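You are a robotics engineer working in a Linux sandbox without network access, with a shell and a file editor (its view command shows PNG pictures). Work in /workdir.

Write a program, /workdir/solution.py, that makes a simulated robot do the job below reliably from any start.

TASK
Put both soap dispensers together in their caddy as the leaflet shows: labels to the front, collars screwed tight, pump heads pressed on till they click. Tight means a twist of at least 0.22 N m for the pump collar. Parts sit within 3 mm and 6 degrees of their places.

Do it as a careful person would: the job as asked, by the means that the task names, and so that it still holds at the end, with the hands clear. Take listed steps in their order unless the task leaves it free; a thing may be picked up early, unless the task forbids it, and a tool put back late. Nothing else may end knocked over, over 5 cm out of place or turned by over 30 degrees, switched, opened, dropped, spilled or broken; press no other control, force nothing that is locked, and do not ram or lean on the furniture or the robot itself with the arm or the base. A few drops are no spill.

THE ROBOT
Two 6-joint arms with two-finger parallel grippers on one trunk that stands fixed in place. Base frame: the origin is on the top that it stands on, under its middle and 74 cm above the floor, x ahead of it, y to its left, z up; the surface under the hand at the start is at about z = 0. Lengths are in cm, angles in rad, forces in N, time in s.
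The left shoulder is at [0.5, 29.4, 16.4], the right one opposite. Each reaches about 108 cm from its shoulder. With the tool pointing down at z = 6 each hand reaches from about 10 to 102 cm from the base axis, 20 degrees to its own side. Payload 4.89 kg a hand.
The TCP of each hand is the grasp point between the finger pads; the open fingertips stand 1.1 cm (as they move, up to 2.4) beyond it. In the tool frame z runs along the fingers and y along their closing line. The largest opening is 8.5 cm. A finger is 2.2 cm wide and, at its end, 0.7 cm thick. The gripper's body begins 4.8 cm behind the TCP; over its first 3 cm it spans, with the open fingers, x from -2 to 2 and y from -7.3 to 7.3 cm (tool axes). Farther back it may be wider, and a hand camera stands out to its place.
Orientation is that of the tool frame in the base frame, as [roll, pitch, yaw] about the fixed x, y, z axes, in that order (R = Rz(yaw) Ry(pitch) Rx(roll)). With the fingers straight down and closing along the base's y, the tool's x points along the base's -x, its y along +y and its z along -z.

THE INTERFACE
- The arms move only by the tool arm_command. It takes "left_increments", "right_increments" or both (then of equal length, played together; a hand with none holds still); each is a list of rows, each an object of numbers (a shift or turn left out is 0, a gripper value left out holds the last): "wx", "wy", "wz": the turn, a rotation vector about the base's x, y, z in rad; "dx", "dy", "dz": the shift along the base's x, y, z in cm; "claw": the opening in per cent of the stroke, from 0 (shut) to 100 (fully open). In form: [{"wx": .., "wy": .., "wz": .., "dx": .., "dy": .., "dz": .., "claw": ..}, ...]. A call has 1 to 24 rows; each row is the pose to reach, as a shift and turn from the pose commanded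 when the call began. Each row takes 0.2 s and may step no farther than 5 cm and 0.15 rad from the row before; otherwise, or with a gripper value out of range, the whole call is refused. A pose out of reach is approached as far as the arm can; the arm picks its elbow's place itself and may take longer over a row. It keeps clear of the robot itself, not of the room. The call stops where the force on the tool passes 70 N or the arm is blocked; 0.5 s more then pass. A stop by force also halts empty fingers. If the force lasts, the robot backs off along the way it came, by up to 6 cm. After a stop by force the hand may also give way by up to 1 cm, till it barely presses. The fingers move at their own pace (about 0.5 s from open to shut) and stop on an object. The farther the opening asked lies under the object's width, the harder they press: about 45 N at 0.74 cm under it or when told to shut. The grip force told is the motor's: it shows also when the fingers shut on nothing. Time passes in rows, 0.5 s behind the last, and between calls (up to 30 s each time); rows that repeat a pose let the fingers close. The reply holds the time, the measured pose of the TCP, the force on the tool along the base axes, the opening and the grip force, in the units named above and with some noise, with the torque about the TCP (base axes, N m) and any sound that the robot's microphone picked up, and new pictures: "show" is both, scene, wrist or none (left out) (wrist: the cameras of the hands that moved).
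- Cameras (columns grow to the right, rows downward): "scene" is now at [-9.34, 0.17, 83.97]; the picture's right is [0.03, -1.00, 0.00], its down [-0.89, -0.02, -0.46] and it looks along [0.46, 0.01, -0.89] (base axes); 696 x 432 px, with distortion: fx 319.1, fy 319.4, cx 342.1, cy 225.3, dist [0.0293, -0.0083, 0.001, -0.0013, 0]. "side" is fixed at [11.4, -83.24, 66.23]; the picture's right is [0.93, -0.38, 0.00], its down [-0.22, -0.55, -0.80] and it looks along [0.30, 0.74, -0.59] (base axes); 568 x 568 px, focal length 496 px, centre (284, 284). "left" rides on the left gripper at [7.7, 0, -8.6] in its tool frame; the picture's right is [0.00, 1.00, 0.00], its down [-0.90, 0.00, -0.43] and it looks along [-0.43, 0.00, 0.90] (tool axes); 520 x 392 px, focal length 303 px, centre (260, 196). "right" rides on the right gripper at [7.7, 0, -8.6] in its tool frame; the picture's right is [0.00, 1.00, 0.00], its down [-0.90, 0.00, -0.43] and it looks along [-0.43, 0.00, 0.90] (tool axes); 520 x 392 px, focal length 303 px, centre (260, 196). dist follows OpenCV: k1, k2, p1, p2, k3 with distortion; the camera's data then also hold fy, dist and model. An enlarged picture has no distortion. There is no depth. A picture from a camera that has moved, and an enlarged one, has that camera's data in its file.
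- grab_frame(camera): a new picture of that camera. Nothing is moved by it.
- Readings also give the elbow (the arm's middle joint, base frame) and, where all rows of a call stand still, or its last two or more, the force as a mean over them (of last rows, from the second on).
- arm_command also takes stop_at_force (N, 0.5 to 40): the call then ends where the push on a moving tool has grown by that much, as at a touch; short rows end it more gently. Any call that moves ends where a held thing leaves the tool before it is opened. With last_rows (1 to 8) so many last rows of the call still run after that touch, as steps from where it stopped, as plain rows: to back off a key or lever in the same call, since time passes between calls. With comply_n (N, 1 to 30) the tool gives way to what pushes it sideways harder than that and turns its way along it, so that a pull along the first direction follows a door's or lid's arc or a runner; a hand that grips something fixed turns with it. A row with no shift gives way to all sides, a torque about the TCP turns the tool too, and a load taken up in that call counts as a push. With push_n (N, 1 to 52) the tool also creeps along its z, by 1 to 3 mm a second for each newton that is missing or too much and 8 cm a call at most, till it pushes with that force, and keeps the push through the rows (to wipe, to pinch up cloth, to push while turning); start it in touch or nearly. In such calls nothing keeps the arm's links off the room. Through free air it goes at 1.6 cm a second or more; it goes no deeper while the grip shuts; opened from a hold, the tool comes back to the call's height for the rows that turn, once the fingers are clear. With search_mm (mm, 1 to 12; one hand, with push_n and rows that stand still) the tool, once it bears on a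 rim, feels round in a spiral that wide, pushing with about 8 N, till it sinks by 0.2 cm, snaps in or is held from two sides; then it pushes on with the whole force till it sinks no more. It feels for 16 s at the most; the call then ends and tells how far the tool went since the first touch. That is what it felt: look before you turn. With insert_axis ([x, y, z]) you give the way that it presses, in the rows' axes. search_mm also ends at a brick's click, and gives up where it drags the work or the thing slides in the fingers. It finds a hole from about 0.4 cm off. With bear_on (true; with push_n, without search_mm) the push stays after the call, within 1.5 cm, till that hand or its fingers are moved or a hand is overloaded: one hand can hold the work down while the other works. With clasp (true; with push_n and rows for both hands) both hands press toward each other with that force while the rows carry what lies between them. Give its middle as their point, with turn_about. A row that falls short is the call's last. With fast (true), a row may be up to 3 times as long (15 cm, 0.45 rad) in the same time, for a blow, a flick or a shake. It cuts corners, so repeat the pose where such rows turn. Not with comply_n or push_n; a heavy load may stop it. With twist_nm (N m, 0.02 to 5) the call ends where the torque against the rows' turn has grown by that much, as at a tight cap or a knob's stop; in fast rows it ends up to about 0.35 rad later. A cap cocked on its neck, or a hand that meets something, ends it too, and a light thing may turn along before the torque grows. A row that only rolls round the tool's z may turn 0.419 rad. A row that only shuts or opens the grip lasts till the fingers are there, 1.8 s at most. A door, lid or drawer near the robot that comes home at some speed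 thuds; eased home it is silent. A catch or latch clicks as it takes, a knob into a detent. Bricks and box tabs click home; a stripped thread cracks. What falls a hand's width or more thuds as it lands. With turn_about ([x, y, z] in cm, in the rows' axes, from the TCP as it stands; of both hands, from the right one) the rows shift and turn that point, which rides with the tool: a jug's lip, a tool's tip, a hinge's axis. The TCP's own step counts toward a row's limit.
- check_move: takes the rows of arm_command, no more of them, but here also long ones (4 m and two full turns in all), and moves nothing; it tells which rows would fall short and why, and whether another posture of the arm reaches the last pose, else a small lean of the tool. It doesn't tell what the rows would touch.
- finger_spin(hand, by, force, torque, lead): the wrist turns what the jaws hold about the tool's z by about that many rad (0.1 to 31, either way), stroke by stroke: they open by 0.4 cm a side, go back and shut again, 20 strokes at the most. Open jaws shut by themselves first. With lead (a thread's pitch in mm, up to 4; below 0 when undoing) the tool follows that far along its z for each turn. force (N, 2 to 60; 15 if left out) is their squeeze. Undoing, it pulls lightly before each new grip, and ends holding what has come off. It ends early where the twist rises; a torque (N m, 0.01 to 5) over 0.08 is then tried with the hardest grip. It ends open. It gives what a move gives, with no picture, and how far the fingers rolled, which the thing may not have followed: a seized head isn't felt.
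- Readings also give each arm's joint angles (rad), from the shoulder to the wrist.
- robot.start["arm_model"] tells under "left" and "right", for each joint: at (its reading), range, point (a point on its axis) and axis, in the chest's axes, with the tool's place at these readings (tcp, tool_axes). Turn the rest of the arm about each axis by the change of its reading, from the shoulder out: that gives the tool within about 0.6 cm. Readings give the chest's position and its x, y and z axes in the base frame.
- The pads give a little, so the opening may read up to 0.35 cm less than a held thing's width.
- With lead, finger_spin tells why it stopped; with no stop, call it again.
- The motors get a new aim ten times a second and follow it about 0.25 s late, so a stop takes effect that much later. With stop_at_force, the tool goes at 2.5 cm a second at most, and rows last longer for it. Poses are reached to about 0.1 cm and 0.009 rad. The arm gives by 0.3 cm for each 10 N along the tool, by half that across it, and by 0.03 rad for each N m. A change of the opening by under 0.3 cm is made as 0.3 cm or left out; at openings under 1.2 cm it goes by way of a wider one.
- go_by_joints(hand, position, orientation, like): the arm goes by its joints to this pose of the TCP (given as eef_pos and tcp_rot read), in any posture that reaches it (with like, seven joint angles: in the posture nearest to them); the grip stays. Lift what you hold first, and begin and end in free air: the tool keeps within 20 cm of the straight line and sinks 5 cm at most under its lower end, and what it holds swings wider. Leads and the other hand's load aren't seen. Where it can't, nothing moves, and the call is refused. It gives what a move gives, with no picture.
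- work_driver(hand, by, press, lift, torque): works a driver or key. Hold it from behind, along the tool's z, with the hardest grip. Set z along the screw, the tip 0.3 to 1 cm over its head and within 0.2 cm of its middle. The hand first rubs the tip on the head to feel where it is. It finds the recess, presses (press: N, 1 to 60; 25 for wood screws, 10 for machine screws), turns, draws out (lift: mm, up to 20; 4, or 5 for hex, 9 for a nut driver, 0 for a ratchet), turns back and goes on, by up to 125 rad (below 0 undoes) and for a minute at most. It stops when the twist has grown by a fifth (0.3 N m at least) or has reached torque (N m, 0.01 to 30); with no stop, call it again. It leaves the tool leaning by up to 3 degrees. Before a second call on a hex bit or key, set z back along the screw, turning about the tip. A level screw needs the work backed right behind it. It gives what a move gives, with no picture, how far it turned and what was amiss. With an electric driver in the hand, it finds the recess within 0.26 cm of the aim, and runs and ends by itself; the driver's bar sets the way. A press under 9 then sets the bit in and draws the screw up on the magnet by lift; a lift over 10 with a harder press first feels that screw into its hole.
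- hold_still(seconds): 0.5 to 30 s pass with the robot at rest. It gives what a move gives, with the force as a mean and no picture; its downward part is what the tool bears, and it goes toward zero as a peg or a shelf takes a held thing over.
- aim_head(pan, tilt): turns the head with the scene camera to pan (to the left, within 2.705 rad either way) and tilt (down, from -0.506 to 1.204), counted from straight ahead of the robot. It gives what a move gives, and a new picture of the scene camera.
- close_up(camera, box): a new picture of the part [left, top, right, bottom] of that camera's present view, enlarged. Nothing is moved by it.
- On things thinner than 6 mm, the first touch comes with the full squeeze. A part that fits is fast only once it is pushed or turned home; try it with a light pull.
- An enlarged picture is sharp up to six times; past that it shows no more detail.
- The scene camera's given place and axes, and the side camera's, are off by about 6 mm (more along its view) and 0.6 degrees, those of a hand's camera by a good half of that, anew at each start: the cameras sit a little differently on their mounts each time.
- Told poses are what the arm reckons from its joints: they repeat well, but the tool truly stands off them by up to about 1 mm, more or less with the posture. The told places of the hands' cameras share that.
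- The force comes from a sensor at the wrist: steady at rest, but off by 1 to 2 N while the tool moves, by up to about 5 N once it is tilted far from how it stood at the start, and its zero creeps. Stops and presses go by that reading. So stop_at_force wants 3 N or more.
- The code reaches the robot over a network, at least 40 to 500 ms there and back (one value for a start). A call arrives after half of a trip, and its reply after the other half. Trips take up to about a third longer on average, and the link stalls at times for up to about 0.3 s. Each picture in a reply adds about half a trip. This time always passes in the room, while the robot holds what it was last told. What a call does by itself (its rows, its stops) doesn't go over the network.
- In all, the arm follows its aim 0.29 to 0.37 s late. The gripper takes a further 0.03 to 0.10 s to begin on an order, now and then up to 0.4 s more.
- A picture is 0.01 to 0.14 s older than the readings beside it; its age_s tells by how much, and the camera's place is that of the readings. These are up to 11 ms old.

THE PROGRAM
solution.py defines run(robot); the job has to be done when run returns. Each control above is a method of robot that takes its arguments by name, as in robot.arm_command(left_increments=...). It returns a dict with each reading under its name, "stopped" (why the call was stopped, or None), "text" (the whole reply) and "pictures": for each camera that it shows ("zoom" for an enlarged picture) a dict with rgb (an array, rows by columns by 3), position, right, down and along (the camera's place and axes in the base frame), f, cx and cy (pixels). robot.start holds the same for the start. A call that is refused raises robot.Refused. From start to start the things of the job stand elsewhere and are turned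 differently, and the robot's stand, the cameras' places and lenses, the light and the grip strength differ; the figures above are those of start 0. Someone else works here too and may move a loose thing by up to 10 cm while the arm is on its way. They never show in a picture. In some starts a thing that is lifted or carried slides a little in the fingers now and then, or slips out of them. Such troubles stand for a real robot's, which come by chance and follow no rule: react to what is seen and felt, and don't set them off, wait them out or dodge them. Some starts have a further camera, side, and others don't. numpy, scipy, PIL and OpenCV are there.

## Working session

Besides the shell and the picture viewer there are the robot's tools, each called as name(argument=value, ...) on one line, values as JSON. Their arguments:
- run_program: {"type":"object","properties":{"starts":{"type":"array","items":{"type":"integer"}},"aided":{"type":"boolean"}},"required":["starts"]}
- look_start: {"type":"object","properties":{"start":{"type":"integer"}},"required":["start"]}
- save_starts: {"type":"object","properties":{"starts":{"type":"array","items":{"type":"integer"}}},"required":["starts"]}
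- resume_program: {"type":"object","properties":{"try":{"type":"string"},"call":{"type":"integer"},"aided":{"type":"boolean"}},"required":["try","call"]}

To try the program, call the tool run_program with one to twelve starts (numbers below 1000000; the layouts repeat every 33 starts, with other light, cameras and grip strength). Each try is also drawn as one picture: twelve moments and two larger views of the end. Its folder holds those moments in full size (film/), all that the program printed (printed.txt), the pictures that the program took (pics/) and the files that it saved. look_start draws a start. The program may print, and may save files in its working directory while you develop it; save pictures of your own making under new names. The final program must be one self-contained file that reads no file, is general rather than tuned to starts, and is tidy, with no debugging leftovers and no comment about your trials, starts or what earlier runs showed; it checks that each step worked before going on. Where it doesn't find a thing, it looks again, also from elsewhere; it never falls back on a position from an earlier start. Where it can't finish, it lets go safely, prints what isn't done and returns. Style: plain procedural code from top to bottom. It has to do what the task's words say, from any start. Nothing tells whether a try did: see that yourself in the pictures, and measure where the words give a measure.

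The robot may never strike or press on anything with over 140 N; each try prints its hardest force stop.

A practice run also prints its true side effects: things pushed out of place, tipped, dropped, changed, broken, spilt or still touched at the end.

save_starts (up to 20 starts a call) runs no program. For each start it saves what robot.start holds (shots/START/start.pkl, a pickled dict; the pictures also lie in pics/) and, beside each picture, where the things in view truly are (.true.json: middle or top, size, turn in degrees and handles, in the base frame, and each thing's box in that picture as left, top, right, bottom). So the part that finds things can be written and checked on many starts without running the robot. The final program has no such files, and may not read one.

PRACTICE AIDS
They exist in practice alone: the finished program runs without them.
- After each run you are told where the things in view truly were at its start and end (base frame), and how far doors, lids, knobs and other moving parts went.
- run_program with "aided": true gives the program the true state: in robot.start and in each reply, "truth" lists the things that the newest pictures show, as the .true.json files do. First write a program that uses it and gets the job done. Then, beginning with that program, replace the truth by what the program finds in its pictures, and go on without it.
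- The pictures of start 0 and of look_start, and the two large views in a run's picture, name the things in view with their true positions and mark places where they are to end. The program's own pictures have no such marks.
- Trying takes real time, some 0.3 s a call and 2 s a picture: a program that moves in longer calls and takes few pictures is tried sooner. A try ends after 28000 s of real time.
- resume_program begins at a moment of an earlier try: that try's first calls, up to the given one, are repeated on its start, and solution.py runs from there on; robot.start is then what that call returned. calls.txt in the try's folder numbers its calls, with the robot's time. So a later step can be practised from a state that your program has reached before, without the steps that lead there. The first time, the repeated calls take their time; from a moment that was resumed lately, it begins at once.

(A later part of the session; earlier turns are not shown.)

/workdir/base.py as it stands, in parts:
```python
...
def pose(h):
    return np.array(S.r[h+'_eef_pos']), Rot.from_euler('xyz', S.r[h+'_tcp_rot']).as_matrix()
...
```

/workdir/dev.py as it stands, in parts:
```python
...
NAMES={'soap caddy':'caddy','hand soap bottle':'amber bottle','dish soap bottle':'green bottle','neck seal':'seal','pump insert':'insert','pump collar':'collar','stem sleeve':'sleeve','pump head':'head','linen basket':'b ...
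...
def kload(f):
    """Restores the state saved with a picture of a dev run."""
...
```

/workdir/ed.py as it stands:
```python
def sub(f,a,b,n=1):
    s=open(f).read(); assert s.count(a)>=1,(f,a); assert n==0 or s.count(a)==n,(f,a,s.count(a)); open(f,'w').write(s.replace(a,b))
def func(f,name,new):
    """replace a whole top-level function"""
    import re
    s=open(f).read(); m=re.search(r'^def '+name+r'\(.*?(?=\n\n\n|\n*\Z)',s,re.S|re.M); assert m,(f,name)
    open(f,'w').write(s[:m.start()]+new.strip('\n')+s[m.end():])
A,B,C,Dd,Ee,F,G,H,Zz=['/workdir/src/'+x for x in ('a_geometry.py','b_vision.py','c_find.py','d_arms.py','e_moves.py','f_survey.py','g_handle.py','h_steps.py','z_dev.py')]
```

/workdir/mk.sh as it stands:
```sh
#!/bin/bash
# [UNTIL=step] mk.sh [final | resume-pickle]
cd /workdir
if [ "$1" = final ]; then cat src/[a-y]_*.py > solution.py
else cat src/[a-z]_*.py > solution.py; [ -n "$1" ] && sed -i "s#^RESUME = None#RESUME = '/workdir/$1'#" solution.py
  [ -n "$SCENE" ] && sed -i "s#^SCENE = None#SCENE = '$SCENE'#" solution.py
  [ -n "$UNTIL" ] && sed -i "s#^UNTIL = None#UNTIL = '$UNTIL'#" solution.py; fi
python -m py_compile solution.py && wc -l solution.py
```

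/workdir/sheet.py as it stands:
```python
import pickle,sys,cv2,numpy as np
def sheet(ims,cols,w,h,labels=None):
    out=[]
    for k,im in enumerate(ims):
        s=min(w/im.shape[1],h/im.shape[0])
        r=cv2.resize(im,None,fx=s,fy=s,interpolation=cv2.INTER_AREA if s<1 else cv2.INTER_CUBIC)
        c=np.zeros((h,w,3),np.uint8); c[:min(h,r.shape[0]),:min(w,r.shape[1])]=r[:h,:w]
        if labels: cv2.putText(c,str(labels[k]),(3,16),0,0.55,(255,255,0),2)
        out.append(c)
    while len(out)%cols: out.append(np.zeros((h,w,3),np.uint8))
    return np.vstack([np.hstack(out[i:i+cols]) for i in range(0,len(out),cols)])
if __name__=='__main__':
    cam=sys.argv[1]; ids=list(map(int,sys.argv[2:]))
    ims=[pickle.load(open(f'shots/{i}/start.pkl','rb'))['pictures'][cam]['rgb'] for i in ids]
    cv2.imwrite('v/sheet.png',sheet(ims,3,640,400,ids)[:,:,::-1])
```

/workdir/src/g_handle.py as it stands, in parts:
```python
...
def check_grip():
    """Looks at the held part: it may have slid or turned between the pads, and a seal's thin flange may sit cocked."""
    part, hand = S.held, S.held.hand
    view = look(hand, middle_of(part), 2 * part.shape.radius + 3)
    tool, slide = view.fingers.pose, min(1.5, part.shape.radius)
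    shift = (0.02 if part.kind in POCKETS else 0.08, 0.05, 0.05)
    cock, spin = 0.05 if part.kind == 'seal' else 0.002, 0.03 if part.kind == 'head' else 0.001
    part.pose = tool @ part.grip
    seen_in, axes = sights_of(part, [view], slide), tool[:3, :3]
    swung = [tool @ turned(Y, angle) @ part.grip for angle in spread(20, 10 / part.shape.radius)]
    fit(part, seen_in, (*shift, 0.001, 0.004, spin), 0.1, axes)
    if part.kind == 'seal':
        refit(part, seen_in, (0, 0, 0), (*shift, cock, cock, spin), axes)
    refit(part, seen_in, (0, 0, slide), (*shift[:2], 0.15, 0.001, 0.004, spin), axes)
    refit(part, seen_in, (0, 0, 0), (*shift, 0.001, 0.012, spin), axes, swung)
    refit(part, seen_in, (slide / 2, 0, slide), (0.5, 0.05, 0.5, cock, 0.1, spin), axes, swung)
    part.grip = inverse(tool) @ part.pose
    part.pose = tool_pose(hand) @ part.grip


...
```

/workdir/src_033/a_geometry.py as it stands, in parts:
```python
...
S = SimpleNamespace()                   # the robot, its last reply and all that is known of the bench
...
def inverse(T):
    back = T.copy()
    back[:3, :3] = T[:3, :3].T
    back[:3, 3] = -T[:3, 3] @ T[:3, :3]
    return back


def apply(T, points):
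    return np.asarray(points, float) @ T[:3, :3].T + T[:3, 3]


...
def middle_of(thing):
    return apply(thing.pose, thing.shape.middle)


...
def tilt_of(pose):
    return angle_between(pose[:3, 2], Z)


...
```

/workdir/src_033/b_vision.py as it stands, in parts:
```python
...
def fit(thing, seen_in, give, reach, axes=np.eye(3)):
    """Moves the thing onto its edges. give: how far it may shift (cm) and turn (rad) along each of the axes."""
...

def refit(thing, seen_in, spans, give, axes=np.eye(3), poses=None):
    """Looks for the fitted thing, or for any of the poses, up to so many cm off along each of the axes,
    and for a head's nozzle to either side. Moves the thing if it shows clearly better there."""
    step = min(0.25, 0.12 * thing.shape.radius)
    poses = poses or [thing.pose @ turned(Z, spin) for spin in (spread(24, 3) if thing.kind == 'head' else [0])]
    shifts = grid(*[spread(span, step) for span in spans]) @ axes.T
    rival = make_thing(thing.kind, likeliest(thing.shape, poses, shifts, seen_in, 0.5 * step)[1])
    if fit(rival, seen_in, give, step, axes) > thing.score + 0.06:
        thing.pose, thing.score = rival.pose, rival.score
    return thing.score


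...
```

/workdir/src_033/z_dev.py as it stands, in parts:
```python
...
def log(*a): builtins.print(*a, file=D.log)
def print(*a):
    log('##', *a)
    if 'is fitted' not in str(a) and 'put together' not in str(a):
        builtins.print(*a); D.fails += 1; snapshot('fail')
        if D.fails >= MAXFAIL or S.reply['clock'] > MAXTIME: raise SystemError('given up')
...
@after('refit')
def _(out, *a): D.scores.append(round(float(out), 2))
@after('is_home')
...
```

```bash
cd /workdir && cat > t_g3.py <<'E'
import sys,re; sys.path.insert(0,'/workdir')
import dev
from dev import *
_refit=dev.refit; steps=[]
def refit(t,*a):
    s0,P=t.score,t.pose.copy(); r=_refit(t,*a)
    if r!=s0: steps.append((len(calls),s0,r,P,t.pose.copy()))
    calls.append(1); return r
dev.refit=refit
for kind in sys.argv[1:]:
  for d in sorted(glob.glob('runs/02[5-8]_start*')+glob.glob('runs/03[04-9]_start*')):
    try: L=open(d+'/log.txt').read().split('\n')
    except: continue
    for a,b in zip(L,L[1:]):
        m=re.match(r'(\d+) [LR] close_up look<check_grip',a); n=re.match(r'\s+grip .*\] \w* ?'+kind,b)
        if m and n and os.path.exists(f'{d}/k/{int(m[1]):04d}.pkl'):
            v=kload(f'{d}/k/{int(m[1]):04d}.pkl'); p=S.held; p.hand=v.hand; p.grip=inverse(v.fingers.pose)@p.pose
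            dev.look=lambda *a:v; dev.tool_pose=lambda h:v.fingers.pose; steps.clear(); calls=[1]*(kind!='seal')
            c=min((x for x in v.truth if NAMES.get(x['name'])==p.kind),key=lambda x:np.linalg.norm(middle_of(p)-x['centre']))
            check_grip(); E=lambda P:np.linalg.norm(apply(P,p.shape.middle)-c['centre']); R=v.fingers.pose[:3,:3]
            for i,s0,s1,P,Q in steps:
                dl=(apply(Q,p.shape.middle)-apply(P,p.shape.middle))@R
                if np.linalg.norm(dl)>0.12: print(kind,d[5:],m[1],'refit',i,f'{s0:.2f}->{s1:.2f} err {E(P):.2f}->{E(Q):.2f} move{dl.round(2)} tilt {tilt_of(P):.0f}->{tilt_of(Q):.0f} true {c["tilt"]}','WORSE'*int(E(Q)>E(P)+0.08),flush=True)
E
export OPENBLAS_NUM_THREADS=1; (python t_g3.py seal sleeve head > o1.txt 2>&1 &); python t_g3.py collar insert bottle > o2.txt 2>&1; sleep 20; cat o1.txt o2.txt
```

```text
seal 025_start226 252 refit 1 0.03->0.13 err 0.17->0.18 move[-0.01  0.04 -0.33] tilt 56->56 true 56 
seal 030_start354 208 refit 0 0.09->0.32 err 0.06->0.16 move[0.1  0.08 0.03] tilt 0->1 true 1 WORSE
seal 034_start364 126 refit 3 0.37->0.43 err 0.14->0.27 move[ 0.11  0.   -0.15] tilt 0->2 true 0 WORSE
seal 034_start364 170 refit 3 0.35->0.41 err 0.57->0.14 move[-0.28 -0.06  0.43] tilt 0->5 true 6 
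sleeve 025_start214 343 refit 1 0.07->0.62 err 0.52->0.12 move[0.06 0.06 0.55] tilt 0->0 true 1 
sleeve 025_start220 299 refit 3 0.47->0.57 err 0.15->0.18 move[ 0.09 -0.   -0.1 ] tilt 0->4 true 4 
sleeve 026_start258 337 refit 1 0.10->0.47 err 0.11->0.21 move[-0.1  -0.09 -0.13] tilt 0->0 true 0 WORSE
sleeve 028_start314 510 refit 1 0.11->0.47 err 0.10->0.11 move[ 0.04 -0.12 -0.05] tilt 0->0 true 1 
sleeve 030_start338 366 refit 1 0.13->0.58 err 0.11->0.18 move[-0.01  0.12 -0.07] tilt 0->0 true 1 
sleeve 030_start354 350 refit 3 0.11->0.18 err 0.15->0.94 move[ 0.65 -0.09 -0.68] tilt 0->14 true 2 WORSE
sleeve 030_start354 356 refit 1 0.14->0.45 err 0.21->0.07 move[-0.07 -0.11 -0.13] tilt 0->0 true 2 
sleeve 034_start371 327 refit 3 0.43->0.55 err 0.05->0.71 move[-0.61  0.    0.45] tilt 0->20 true 0 WORSE
head 025_start211 365 refit 1 0.06->0.40 err 0.45->0.15 move[-0.02 -0.03 -0.47] tilt 1->1 true 1 
head 025_start214 396 refit 1 0.10->0.40 err 0.68->0.21 move[ 0.01  0.02 -0.53] tilt 0->0 true 2 
head 025_start230 422 refit 1 0.20->0.43 err 0.39->0.30 move[-0.03  0.02 -0.17] tilt 0->0 true 2 
head 026_start234 399 refit 3 0.34->0.44 err 0.39->0.14 move[ 0.21  0.01 -0.28] tilt 0->3 true 2 
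head 026_start243 364 refit 2 0.39->0.49 err 0.13->0.03 move[ 0.07 -0.01 -0.1 ] tilt 0->3 true 1 
head 026_start243 388 refit 1 0.17->0.49 err 0.67->0.29 move[-0.01  0.01 -0.44] tilt 0->0 true 3 
head 026_start246 369 refit 1 0.19->0.47 err 0.61->0.20 move[ 0.05  0.05 -0.49] tilt 0->0 true 1 
head 026_start249 358 refit 3 0.29->0.47 err 0.16->0.06 move[ 0.09 -0.01 -0.13] tilt 1->2 true 2 
head 026_start249 382 refit 1 0.12->0.37 err 0.68->0.25 move[ 0.01  0.02 -0.49] tilt 0->0 true 3 
head 026_start250 367 refit 3 0.44->0.51 err 0.29->0.05 move[ 0.17  0.04 -0.19] tilt 0->2 true 2 
head 026_start250 391 refit 1 0.27->0.41 err 0.42->0.22 move[ 0.04  0.01 -0.24] tilt 0->0 true 1 
head 026_start254 352 refit 1 0.23->0.50 err 0.50->0.09 move[ 0.09 -0.06 -0.4 ] tilt 0->0 true 4 
head 026_start258 386 refit 1 0.10->0.46 err 0.27->0.13 move[ 0.02 -0.09 -0.23] tilt 0->0 true 5 
head 027_start267 186 refit 1 0.27->0.39 err 0.08->0.56 move[-0.08 -0.55  0.1 ] tilt 180->179 true 178 WORSE
head 027_start267 267 refit 3 0.41->0.51 err 0.07->0.14 move[ 0.09 -0.05 -0.15] tilt 18->16 true 16 
head 027_start279 190 refit 2 0.24->0.35 err 0.18->0.11 move[ 0.08  0.01 -0.11] tilt 19->16 true 15 
head 027_start279 191 refit 2 0.24->0.37 err 0.22->0.12 move[ 0.08  0.02 -0.11] tilt 19->16 true 15 
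head 027_start282 345 refit 1 0.21->0.34 err 0.26->0.42 move[0.14 0.05 0.16] tilt 70->70 true 87 WORSE
head 027_start282 345 refit 2 0.34->0.48 err 0.42->0.26 move[ 0.18 -0.05 -0.28] tilt 70->64 true 87 
head 027_start282 345 refit 3 0.48->0.61 err 0.26->0.14 move[-0.21  0.    0.01] tilt 64->79 true 87 
head 028_start297 457 refit 1 0.29->0.60 err 0.24->0.11 move[-0.1  -0.18 -0.01] tilt 0->0 true 1 
head 028_start302 442 refit 1 0.26->0.43 err 0.44->0.28 move[ 0.05  0.05 -0.22] tilt 0->0 true 1 
head 028_start306 439 refit 1 0.13->0.54 err 0.51->0.08 move[ 0.04  0.04 -0.47] tilt 0->0 true 0 
head 028_start308 346 refit 1 -0.02->0.49 err 0.61->0.06 move[-0.1  -0.03 -0.66] tilt 0->0 true 0 
head 028_start323 351 refit 1 0.38->0.53 err 0.09->0.08 move[-0.07 -0.13  0.01] tilt 0->0 true 1 
head 028_start327 337 refit 1 0.22->0.30 err 0.12->0.08 move[-0.06  0.15 -0.02] tilt 0->0 true 1 
head 028_start327 370 refit 3 0.38->0.52 err 0.18->0.06 move[ 0.07 -0.03 -0.15] tilt 0->4 true 3 
head 030_start331 356 refit 1 0.14->0.42 err 0.22->0.07 move[-0.11  0.18  0.  ] tilt 0->0 true 1 
head 030_start331 388 refit 1 0.16->0.44 err 0.21->0.13 move[-0.08  0.21 -0.05] tilt 0->0 true 1 
head 030_start346 388 refit 1 0.10->0.47 err 0.10->0.17 move[ 0.07 -0.07  0.13] tilt 1->1 true 0 
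head 030_start362 394 refit 1 0.17->0.54 err 0.37->0.19 move[ 0.01 -0.02 -0.32] tilt 0->0 true 1 
head 034_start363 373 refit 1 0.18->0.52 err 0.57->0.17 move[ 0.01  0.03 -0.44] tilt 0->0 true 0 
head 034_start364 370 refit 2 0.36->0.44 err 0.09->0.10 move[ 0.07 -0.01 -0.11] tilt 0->2 true 0 
head 034_start377 352 refit 1 0.28->0.47 err 0.39->0.16 move[ 0.02 -0.   -0.24] tilt 0->0 true 1 
head 034_start379 390 refit 1 0.31->0.50 err 0.10->0.18 move[-0.08  0.06  0.08] tilt 0->0 true 0 WORSE
head 034_start385 358 refit 1 0.40->0.56 err 0.34->0.15 move[ 0.1  -0.   -0.26] tilt 0->0 true 0 
collar 028_start297 301 refit 1 0.12->0.50 err 0.29->0.12 move[-0.01 -0.08 -0.21] tilt 0->0 true 1 
collar 030_start362 252 refit 1 0.16->0.56 err 0.33->0.11 move[ 0.05 -0.03 -0.34] tilt 0->0 true 1 
collar 034_start372 295 refit 1 0.10->0.50 err 0.31->0.16 move[-0.03  0.11 -0.22] tilt 0->0 true 1 
insert 025_start220 195 refit 1 0.34->0.43 err 0.13->0.25 move[0.02 0.02 0.24] tilt 0->0 true 0 WORSE
insert 026_start238 254 refit 1 0.20->0.26 err 0.38->0.16 move[-0.02 -0.01  0.3 ] tilt 0->0 true 0 
insert 026_start240 344 refit 2 0.17->0.33 err 0.71->0.50 move[-0.32 -0.01  0.01] tilt 0->3 true 5 
insert 026_start240 348 refit 2 0.19->0.36 err 0.76->0.51 move[-0.44 -0.02  0.04] tilt 0->5 true 5 
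insert 026_start240 354 refit 2 0.17->0.34 err 0.74->0.48 move[-0.41 -0.01  0.04] tilt 0->4 true 5 
insert 026_start240 358 refit 2 0.20->0.35 err 0.85->0.64 move[-0.33 -0.01  0.02] tilt 0->3 true 5 
insert 026_start240 364 refit 2 0.16->0.25 err 0.84->0.70 move[-0.18 -0.    0.01] tilt 0->2 true 5 
insert 026_start240 364 refit 3 0.25->0.33 err 0.70->0.96 move[-0.77 -0.01  1.42] tilt 2->2 true 5 WORSE
insert 026_start240 368 refit 2 0.18->0.34 err 0.85->0.58 move[-0.45 -0.02  0.03] tilt 0->5 true 5 
insert 026_start240 374 refit 3 0.19->0.36 err 0.68->0.35 move[-0.65 -0.02  0.71] tilt 0->3 true 5 
insert 026_start240 378 refit 2 0.20->0.38 err 0.69->0.44 move[-0.33 -0.02  0.02] tilt 0->3 true 5 
insert 026_start240 384 refit 2 0.19->0.36 err 0.65->0.41 move[-0.31 -0.01  0.02] tilt 0->4 true 5 
insert 026_start240 388 refit 2 0.20->0.40 err 0.62->0.39 move[-0.33 -0.01  0.01] tilt 0->3 true 5 
insert 026_start240 394 refit 2 0.19->0.28 err 0.66->0.34 move[-0.45 -0.01  0.04] tilt 0->5 true 5 
insert 026_start240 394 refit 3 0.28->0.37 err 0.34->0.82 move[-0.37  0.01  1.1 ] tilt 5->2 true 5 WORSE
insert 026_start240 396 refit 2 0.21->0.41 err 0.65->0.42 move[-0.32 -0.01  0.02] tilt 0->4 true 5 
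insert 026_start249 193 refit 2 0.24->0.41 err 0.19->0.10 move[-0.26 -0.01  0.02] tilt 0->3 true 4 
insert 026_start249 197 refit 2 0.25->0.42 err 0.19->0.09 move[-0.2  -0.02  0.01] tilt 0->2 true 3 
insert 026_start256 230 refit 2 0.16->0.33 err 0.61->0.40 move[-0.28  0.02  0.02] tilt 0->3 true 5 
insert 026_start256 234 refit 2 0.19->0.35 err 0.73->0.52 move[-0.3   0.01  0.02] tilt 1->4 true 5 
insert 026_start256 240 refit 2 0.14->0.24 err 0.68->0.53 move[-0.21  0.    0.  ] tilt 0->3 true 5 
insert 026_start256 244 refit 2 0.19->0.26 err 0.68->0.53 move[-0.22  0.    0.  ] tilt 0->2 true 5 
insert 026_start256 244 refit 3 0.26->0.33 err 0.53->0.33 move[-0.19  0.01  0.13] tilt 2->4 true 5 
insert 026_start256 250 refit 2 0.19->0.30 err 0.26->0.11 move[-0.18  0.01  0.  ] tilt 0->2 true 5 
insert 026_start256 254 refit 2 0.23->0.36 err 0.30->0.12 move[-0.19  0.    0.01] tilt 0->2 true 5 
insert 026_start256 260 refit 2 0.17->0.36 err 0.30->0.09 move[-0.25  0.03  0.02] tilt 0->3 true 5 
insert 026_start256 264 refit 2 0.23->0.38 err 0.26->0.09 move[-0.19  0.01  0.01] tilt 0->2 true 5 
insert 026_start256 270 refit 2 0.19->0.39 err 0.30->0.12 move[-0.25  0.03  0.02] tilt 0->3 true 5 
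insert 026_start256 274 refit 2 0.23->0.38 err 0.28->0.12 move[-0.19  0.    0.01] tilt 0->2 true 5 
insert 026_start256 280 refit 2 0.18->0.32 err 0.30->0.13 move[-0.18  0.01  0.  ] tilt 0->2 true 5 
insert 026_start256 282 refit 2 0.20->0.40 err 0.22->0.10 move[-0.26  0.02  0.02] tilt 0->3 true 5 
insert 028_start321 235 refit 2 0.12->0.25 err 0.57->1.41 move[ 1.1  -0.01 -0.13] tilt 0->10 true 0 WORSE
insert 028_start322 214 refit 3 0.27->0.35 err 0.22->0.79 move[ 0.4   0.   -0.75] tilt 0->0 true 0 WORSE
insert 028_start327 190 refit 2 0.17->0.24 err 0.28->0.90 move[ 0.75 -0.01 -0.05] tilt 0->6 true 1 WORSE
insert 034_start367 199 refit 1 0.37->0.44 err 0.12->0.28 move[-0.01 -0.01  0.22] tilt 0->0 true 0 WORSE
bottle 025_start200 80 refit 3 0.26->0.37 err 0.12->0.11 move[ 0.14  0.02 -0.08] tilt 0->0 true 0 
bottle 025_start202 82 refit 1 0.38->0.46 err 0.50->0.08 move[-0.01 -0.    0.47] tilt 0->0 true 0 
bottle 025_start215 81 refit 3 0.18->0.35 err 0.27->0.06 move[-0.26  0.08  0.09] tilt 0->1 true 0 
bottle 025_start215 112 refit 3 0.22->0.36 err 0.16->0.46 move[-0.46 -0.04 -0.27] tilt 0->4 true 0 WORSE
bottle 025_start215 117 refit 3 0.34->0.42 err 0.35->0.32 move[-0.19  0.    0.04] tilt 0->1 true 0 
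bottle 025_start215 126 refit 3 0.33->0.40 err 0.25->0.19 move[-0.1   0.01  0.11] tilt 0->0 true 0 
bottle 025_start220 77 refit 2 0.26->0.33 err 0.18->0.05 move[-0.09 -0.03  0.09] tilt 0->3 true 0 
bottle 025_start220 77 refit 3 0.33->0.44 err 0.05->0.11 move[-0.15 -0.03  0.06] tilt 3->0 true 0 
bottle 025_start226 75 refit 1 0.31->0.40 err 0.45->0.05 move[-0.02 -0.04  0.45] tilt 0->0 true 0 
bottle 026_start234 92 refit 3 0.27->0.39 err 0.12->0.12 move[ 0.13 -0.    0.01] tilt 0->0 true 0 
bottle 026_start238 95 refit 1 0.22->0.36 err 0.46->0.06 move[0.01 0.1  0.51] tilt 0->0 true 0 
bottle 026_start238 121 refit 3 0.33->0.40 err 0.01->0.18 move[-0.17 -0.02  0.01] tilt 3->0 true 0 WORSE
bottle 026_start238 126 refit 3 0.25->0.36 err 0.18->0.28 move[-0.3  -0.01  0.17] tilt 0->0 true 0 WORSE
bottle 026_start238 130 refit 2 0.24->0.31 err 0.17->0.08 move[-0.09  0.04  0.1 ] tilt 0->2 true 0 
bottle 026_start238 130 refit 3 0.31->0.43 err 0.08->0.24 move[-0.18  0.01  0.1 ] tilt 2->0 true 0 WORSE
bottle 026_start238 135 refit 3 0.24->0.37 err 0.22->0.40 move[-0.41  0.01  0.08] tilt 0->2 true 0 WORSE
bottle 026_start246 80 refit 3 0.41->0.49 err 0.09->0.10 move[ 0.12  0.03 -0.09] tilt 0->0 true 0 
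bottle 026_start256 91 refit 1 0.20->0.38 err 0.68->0.02 move[-0.01 -0.02  0.67] tilt 0->0 true 0 
bottle 026_start256 119 refit 3 0.37->0.47 err 0.14->0.04 move[ 0.16 -0.    0.05] tilt 0->0 true 0 
bottle 026_start258 81 refit 3 0.34->0.50 err 0.16->0.07 move[-0.19  0.01 -0.07] tilt 0->0 true 0 
bottle 026_start258 86 refit 3 0.33->0.44 err 0.12->0.21 move[-0.25 -0.01  0.03] tilt 1->2 true 0 WORSE
bottle 026_start258 90 refit 3 0.35->0.50 err 0.07->0.12 move[-0.16 -0.01  0.05] tilt 0->0 true 0 
bottle 026_start258 95 refit 3 0.31->0.45 err 0.07->0.18 move[-0.16 -0.04 -0.05] tilt 0->0 true 0 WORSE
bottle 028_start297 75 refit 1 0.25->0.36 err 0.69->0.12 move[ 0.   -0.01  0.74] tilt 0->0 true 1 
bottle 028_start297 75 refit 3 0.36->0.43 err 0.12->0.09 move[ 0.13 -0.   -0.03] tilt 0->1 true 1 
bottle 028_start302 211 refit 2 0.25->0.31 err 0.49->0.58 move[-0.15  0.08  0.04] tilt 0->7 true 4 WORSE
bottle 028_start308 78 refit 1 0.32->0.47 err 0.66->0.07 move[ 0.01 -0.03  0.69] tilt 0->0 true 0 
bottle 028_start308 109 refit 2 0.07->0.21 err 3.02->3.00 move[ 0.18 -0.07  0.1 ] tilt 0->6 true 0 
bottle 028_start308 118 refit 3 0.45->0.53 err 0.13->0.31 move[-0.1   0.    0.27] tilt 0->0 true 2 WORSE
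bottle 028_start311 85 refit 3 0.30->0.37 err 0.12->0.25 move[-0.18 -0.01  0.01] tilt 0->1 true 0 WORSE
bottle 028_start311 89 refit 2 0.25->0.37 err 0.20->0.09 move[-0.04  0.06  0.13] tilt 0->2 true 0 
bottle 028_start314 247 refit 1 0.23->0.38 err 0.76->0.25 move[0.01 0.   0.99] tilt 0->1 true 1 
bottle 028_start314 247 refit 3 0.38->0.45 err 0.25->0.16 move[ 0.22 -0.04 -0.26] tilt 1->1 true 1 
bottle 028_start314 252 refit 3 0.32->0.48 err 0.18->0.15 move[ 0.24 -0.   -0.09] tilt 0->1 true 1 
bottle 028_start314 256 refit 3 0.33->0.42 err 0.19->0.10 move[ 0.2   0.   -0.05] tilt 0->1 true 1 
bottle 028_start321 79 refit 3 0.39->0.46 err 0.04->0.22 move[-0.19 -0.01  0.03] tilt 0->1 true 0 WORSE
bottle 028_start321 113 refit 3 0.31->0.39 err 0.09->0.18 move[-0.1  -0.02  0.08] tilt 90->92 true 90 WORSE
bottle 028_start322 118 refit 3 0.40->0.47 err 0.16->0.17 move[ 0.06 -0.    0.12] tilt 0->1 true 0 
bottle 028_start327 120 refit 3 0.18->0.26 err 0.06->0.59 move[-0.41  0.02  0.35] tilt 0->2 true 0 WORSE
bottle 028_start328 85 refit 3 0.27->0.35 err 0.17->0.08 move[ 0.22 -0.04  0.08] tilt 0->0 true 0 
bottle 030_start331 104 refit 1 0.34->0.40 err 0.12->0.17 move[ 0.02  0.05 -0.18] tilt 0->0 true 0 
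bottle 030_start331 113 refit 1 0.31->0.46 err 0.11->0.12 move[-0.01  0.12  0.02] tilt 0->0 true 0 
bottle 030_start342 107 refit 1 0.22->0.38 err 0.80->0.26 move[-0.02 -0.13  0.68] tilt 0->0 true 0 
bottle 030_start346 77 refit 3 0.41->0.50 err 0.09->0.09 move[ 0.1  -0.03 -0.1 ] tilt 0->1 true 0 
bottle 030_start347 79 refit 2 0.27->0.36 err 0.19->0.10 move[-0.1   0.08 -0.05] tilt 0->3 true 0 
bottle 030_start354 84 refit 3 0.36->0.47 err 0.19->0.18 move[0.2  0.02 0.  ] tilt 1->1 true 1 
bottle 030_start356 80 refit 1 0.32->0.41 err 0.62->0.24 move[-0.01 -0.03  0.57] tilt 0->0 true 1 
bottle 030_start356 80 refit 3 0.41->0.49 err 0.24->0.11 move[-0.13  0.    0.01] tilt 0->1 true 1 
bottle 030_start362 141 refit 3 0.42->0.51 err 0.10->0.11 move[ 0.15 -0.04 -0.12] tilt 0->1 true 0 
bottle 034_start363 81 refit 1 0.32->0.43 err 0.35->0.14 move[0.   0.03 0.29] tilt 0->0 true 0 
bottle 034_start367 81 refit 1 0.31->0.44 err 0.44->0.15 move[-0.    0.01  0.48] tilt 0->0 true 0 
bottle 034_start368 83 refit 3 0.36->0.43 err 0.11->0.16 move[-0.22 -0.03  0.1 ] tilt 0->2 true 1 
bottle 034_start372 182 refit 1 0.26->0.40 err 0.61->0.19 move[0.01 0.   0.74] tilt 0->0 true 1 
bottle 034_start379 77 refit 3 0.37->0.47 err 0.09->0.16 move[ 0.2   0.05 -0.01] tilt 0->0 true 0 
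bottle 034_start391 148 refit 1 0.28->0.42 err 0.33->0.18 move[-0.02 -0.07  0.21] tilt 0->0 true 0 
```

```bash
cd /workdir && cat > p4.py <<'E'
from ed import *
sub(B,"def refit(thing, seen_in, spans, give, axes=np.eye(3), poses=None):","def refit(thing, seen_in, spans, give, axes=np.eye(3), poses=None, toll=0):")
sub(B,'''Moves the thing if it shows clearly better there."""''','''Moves the thing if it shows clearly better there, and better by the toll for each cm."""''')
sub(B,'''    if fit(rival, seen_in, give, step, axes) > thing.score + 0.06:
''','''    fit(rival, seen_in, give, step, axes)
    if rival.score > thing.score + 0.06 + toll * np.linalg.norm(middle_of(rival) - middle_of(thing)):
''')
sub(G,"refit(part, seen_in, (0, 0, slide), (*shift[:2]","refit(part, seen_in, (0.13, 0.13, slide), (*shift[:2]")
sub(G,"(*shift, 0.001, 0.012, spin), axes, swung)","(*shift, 0.001, 0.012, spin), axes, swung, toll=0.12)")
sub(G,"cock, 0.1, spin), axes, swung)","cock, 0.1, spin), axes, swung, toll=0.2)")
E
python p4.py; sed -i 's/def refit(t,\*a):/def refit(t,*a,**k):/; s/_refit(t,\*a)/_refit(t,*a,**k)/' t_g3.py; sed -i 's/def _(out, \*a): D.scores/def _(out, *a, **k): D.scores/' src/z_dev.py; export OPENBLAS_NUM_THREADS=1; (python t_g3.py seal sleeve head > o1.txt 2>&1 &); python t_g3.py collar insert bottle > o2.txt 2>&1; sleep 25; cat o1.txt o2.txt | wc -l;  grep -h WORSE o1.txt o2.txt | cut -c1-120
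```

```text
142
seal 028_start314 307 refit 1 0.08->0.21 err 0.06->0.16 move[ 0.02 -0.19 -0.05] tilt 0->0 true 0 WORSE
seal 030_start354 208 refit 0 0.09->0.32 err 0.06->0.16 move[0.1  0.08 0.03] tilt 0->1 true 1 WORSE
sleeve 030_start346 322 refit 1 0.18->0.35 err 0.08->0.23 move[ 0.07 -0.11 -0.14] tilt 0->0 true 1 WORSE
head 025_start214 419 refit 1 0.38->0.46 err 0.20->0.34 move[-0.09  0.02  0.12] tilt 0->0 true 1 WORSE
head 025_start226 498 refit 1 0.46->0.53 err 0.13->0.31 move[-0.14 -0.04  0.15] tilt 0->0 true 1 WORSE
head 027_start267 186 refit 1 0.27->0.39 err 0.08->0.56 move[-0.08 -0.55  0.1 ] tilt 180->179 true 178 WORSE
head 030_start346 388 refit 1 0.10->0.35 err 0.10->0.36 move[-0.07 -0.01  0.29] tilt 1->1 true 0 WORSE
head 034_start379 390 refit 1 0.31->0.50 err 0.10->0.18 move[-0.08  0.06  0.08] tilt 0->0 true 0 WORSE
insert 025_start220 195 refit 1 0.34->0.43 err 0.13->0.25 move[0.02 0.02 0.24] tilt 0->0 true 0 WORSE
insert 026_start238 232 refit 1 0.22->0.29 err 0.12->0.38 move[-0.14 -0.02  0.25] tilt 0->0 true 1 WORSE
insert 026_start243 214 refit 1 0.31->0.43 err 0.08->0.32 move[ 0.15 -0.03 -0.31] tilt 0->0 true 0 WORSE
insert 028_start321 228 refit 1 0.34->0.45 err 0.29->0.43 move[-0.14  0.    0.7 ] tilt 0->0 true 0 WORSE
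insert 030_start346 223 refit 1 0.35->0.41 err 0.07->0.28 move[-0.11  0.01  0.2 ] tilt 0->0 true 0 WORSE
insert 034_start367 199 refit 1 0.37->0.44 err 0.12->0.28 move[-0.01 -0.01  0.22] tilt 0->0 true 0 WORSE
insert 034_start372 246 refit 1 0.29->0.36 err 0.14->0.27 move[ 0.13 -0.   -0.27] tilt 0->0 true 0 WORSE
bottle 025_start200 111 refit 1 0.33->0.47 err 0.05->0.17 move[-0.13  0.01 -0.  ] tilt 0->0 true 0 WORSE
bottle 025_start215 117 refit 1 0.24->0.32 err 0.27->0.39 move[-0.13  0.   -0.18] tilt 0->0 true 0 WORSE
bottle 028_start308 114 refit 1 0.44->0.50 err 0.19->0.37 move[-0.13 -0.    0.26] tilt 0->0 true 2 WORSE
bottle 028_start308 118 refit 1 0.45->0.52 err 0.13->0.32 move[-0.13 -0.02  0.25] tilt 0->0 true 2 WORSE
bottle 028_start327 120 refit 1 0.18->0.32 err 0.06->0.22 move[-0.12  0.18 -0.05] tilt 0->0 true 0 WORSE
bottle 030_start331 104 refit 1 0.34->0.42 err 0.12->0.24 move[0.   0.13 0.01] tilt 0->0 true 0 WORSE
bottle 034_start385 77 refit 1 0.28->0.44 err 0.06->0.25 move[-0.14  0.1  -0.25] tilt 0->0 true 0 WORSE
```

```bash
cd /workdir && sed -i 's/(0.13, 0.13, slide)/(0, 0.13, slide)/' src/g_handle.py; export OPENBLAS_NUM_THREADS=1; (python t_g3.py seal sleeve head > o1.txt 2>&1 &); python t_g3.py collar insert bottle > o2.txt 2>&1; sleep 25; cat o1.txt o2.txt | wc -l;  grep -h WORSE o1.txt o2.txt | awk '{split($8,a,"->"); if (a[2]>0.22) print}' | cut -c1-120
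```

```text
111
head 027_start267 186 refit 1 0.27->0.39 err 0.08->0.56 move[-0.08 -0.55  0.1 ] tilt 180->179 true 178 WORSE
head 027_start282 345 refit 1 0.21->0.34 err 0.26->0.42 move[0.14 0.05 0.16] tilt 70->70 true 87 WORSE
insert 025_start220 195 refit 1 0.34->0.43 err 0.13->0.25 move[0.02 0.02 0.24] tilt 0->0 true 0 WORSE
insert 034_start367 199 refit 1 0.37->0.44 err 0.12->0.28 move[-0.01 -0.01  0.22] tilt 0->0 true 0 WORSE
bottle 025_start215 112 refit 1 0.22->0.36 err 0.16->0.35 move[-0.03 -0.11 -0.24] tilt 0->0 true 0 WORSE
bottle 030_start331 104 refit 1 0.34->0.42 err 0.12->0.24 move[0.   0.13 0.01] tilt 0->0 true 0 WORSE
```

```bash
cd /workdir && ./mk.sh
```

```text
1961 solution.py
```

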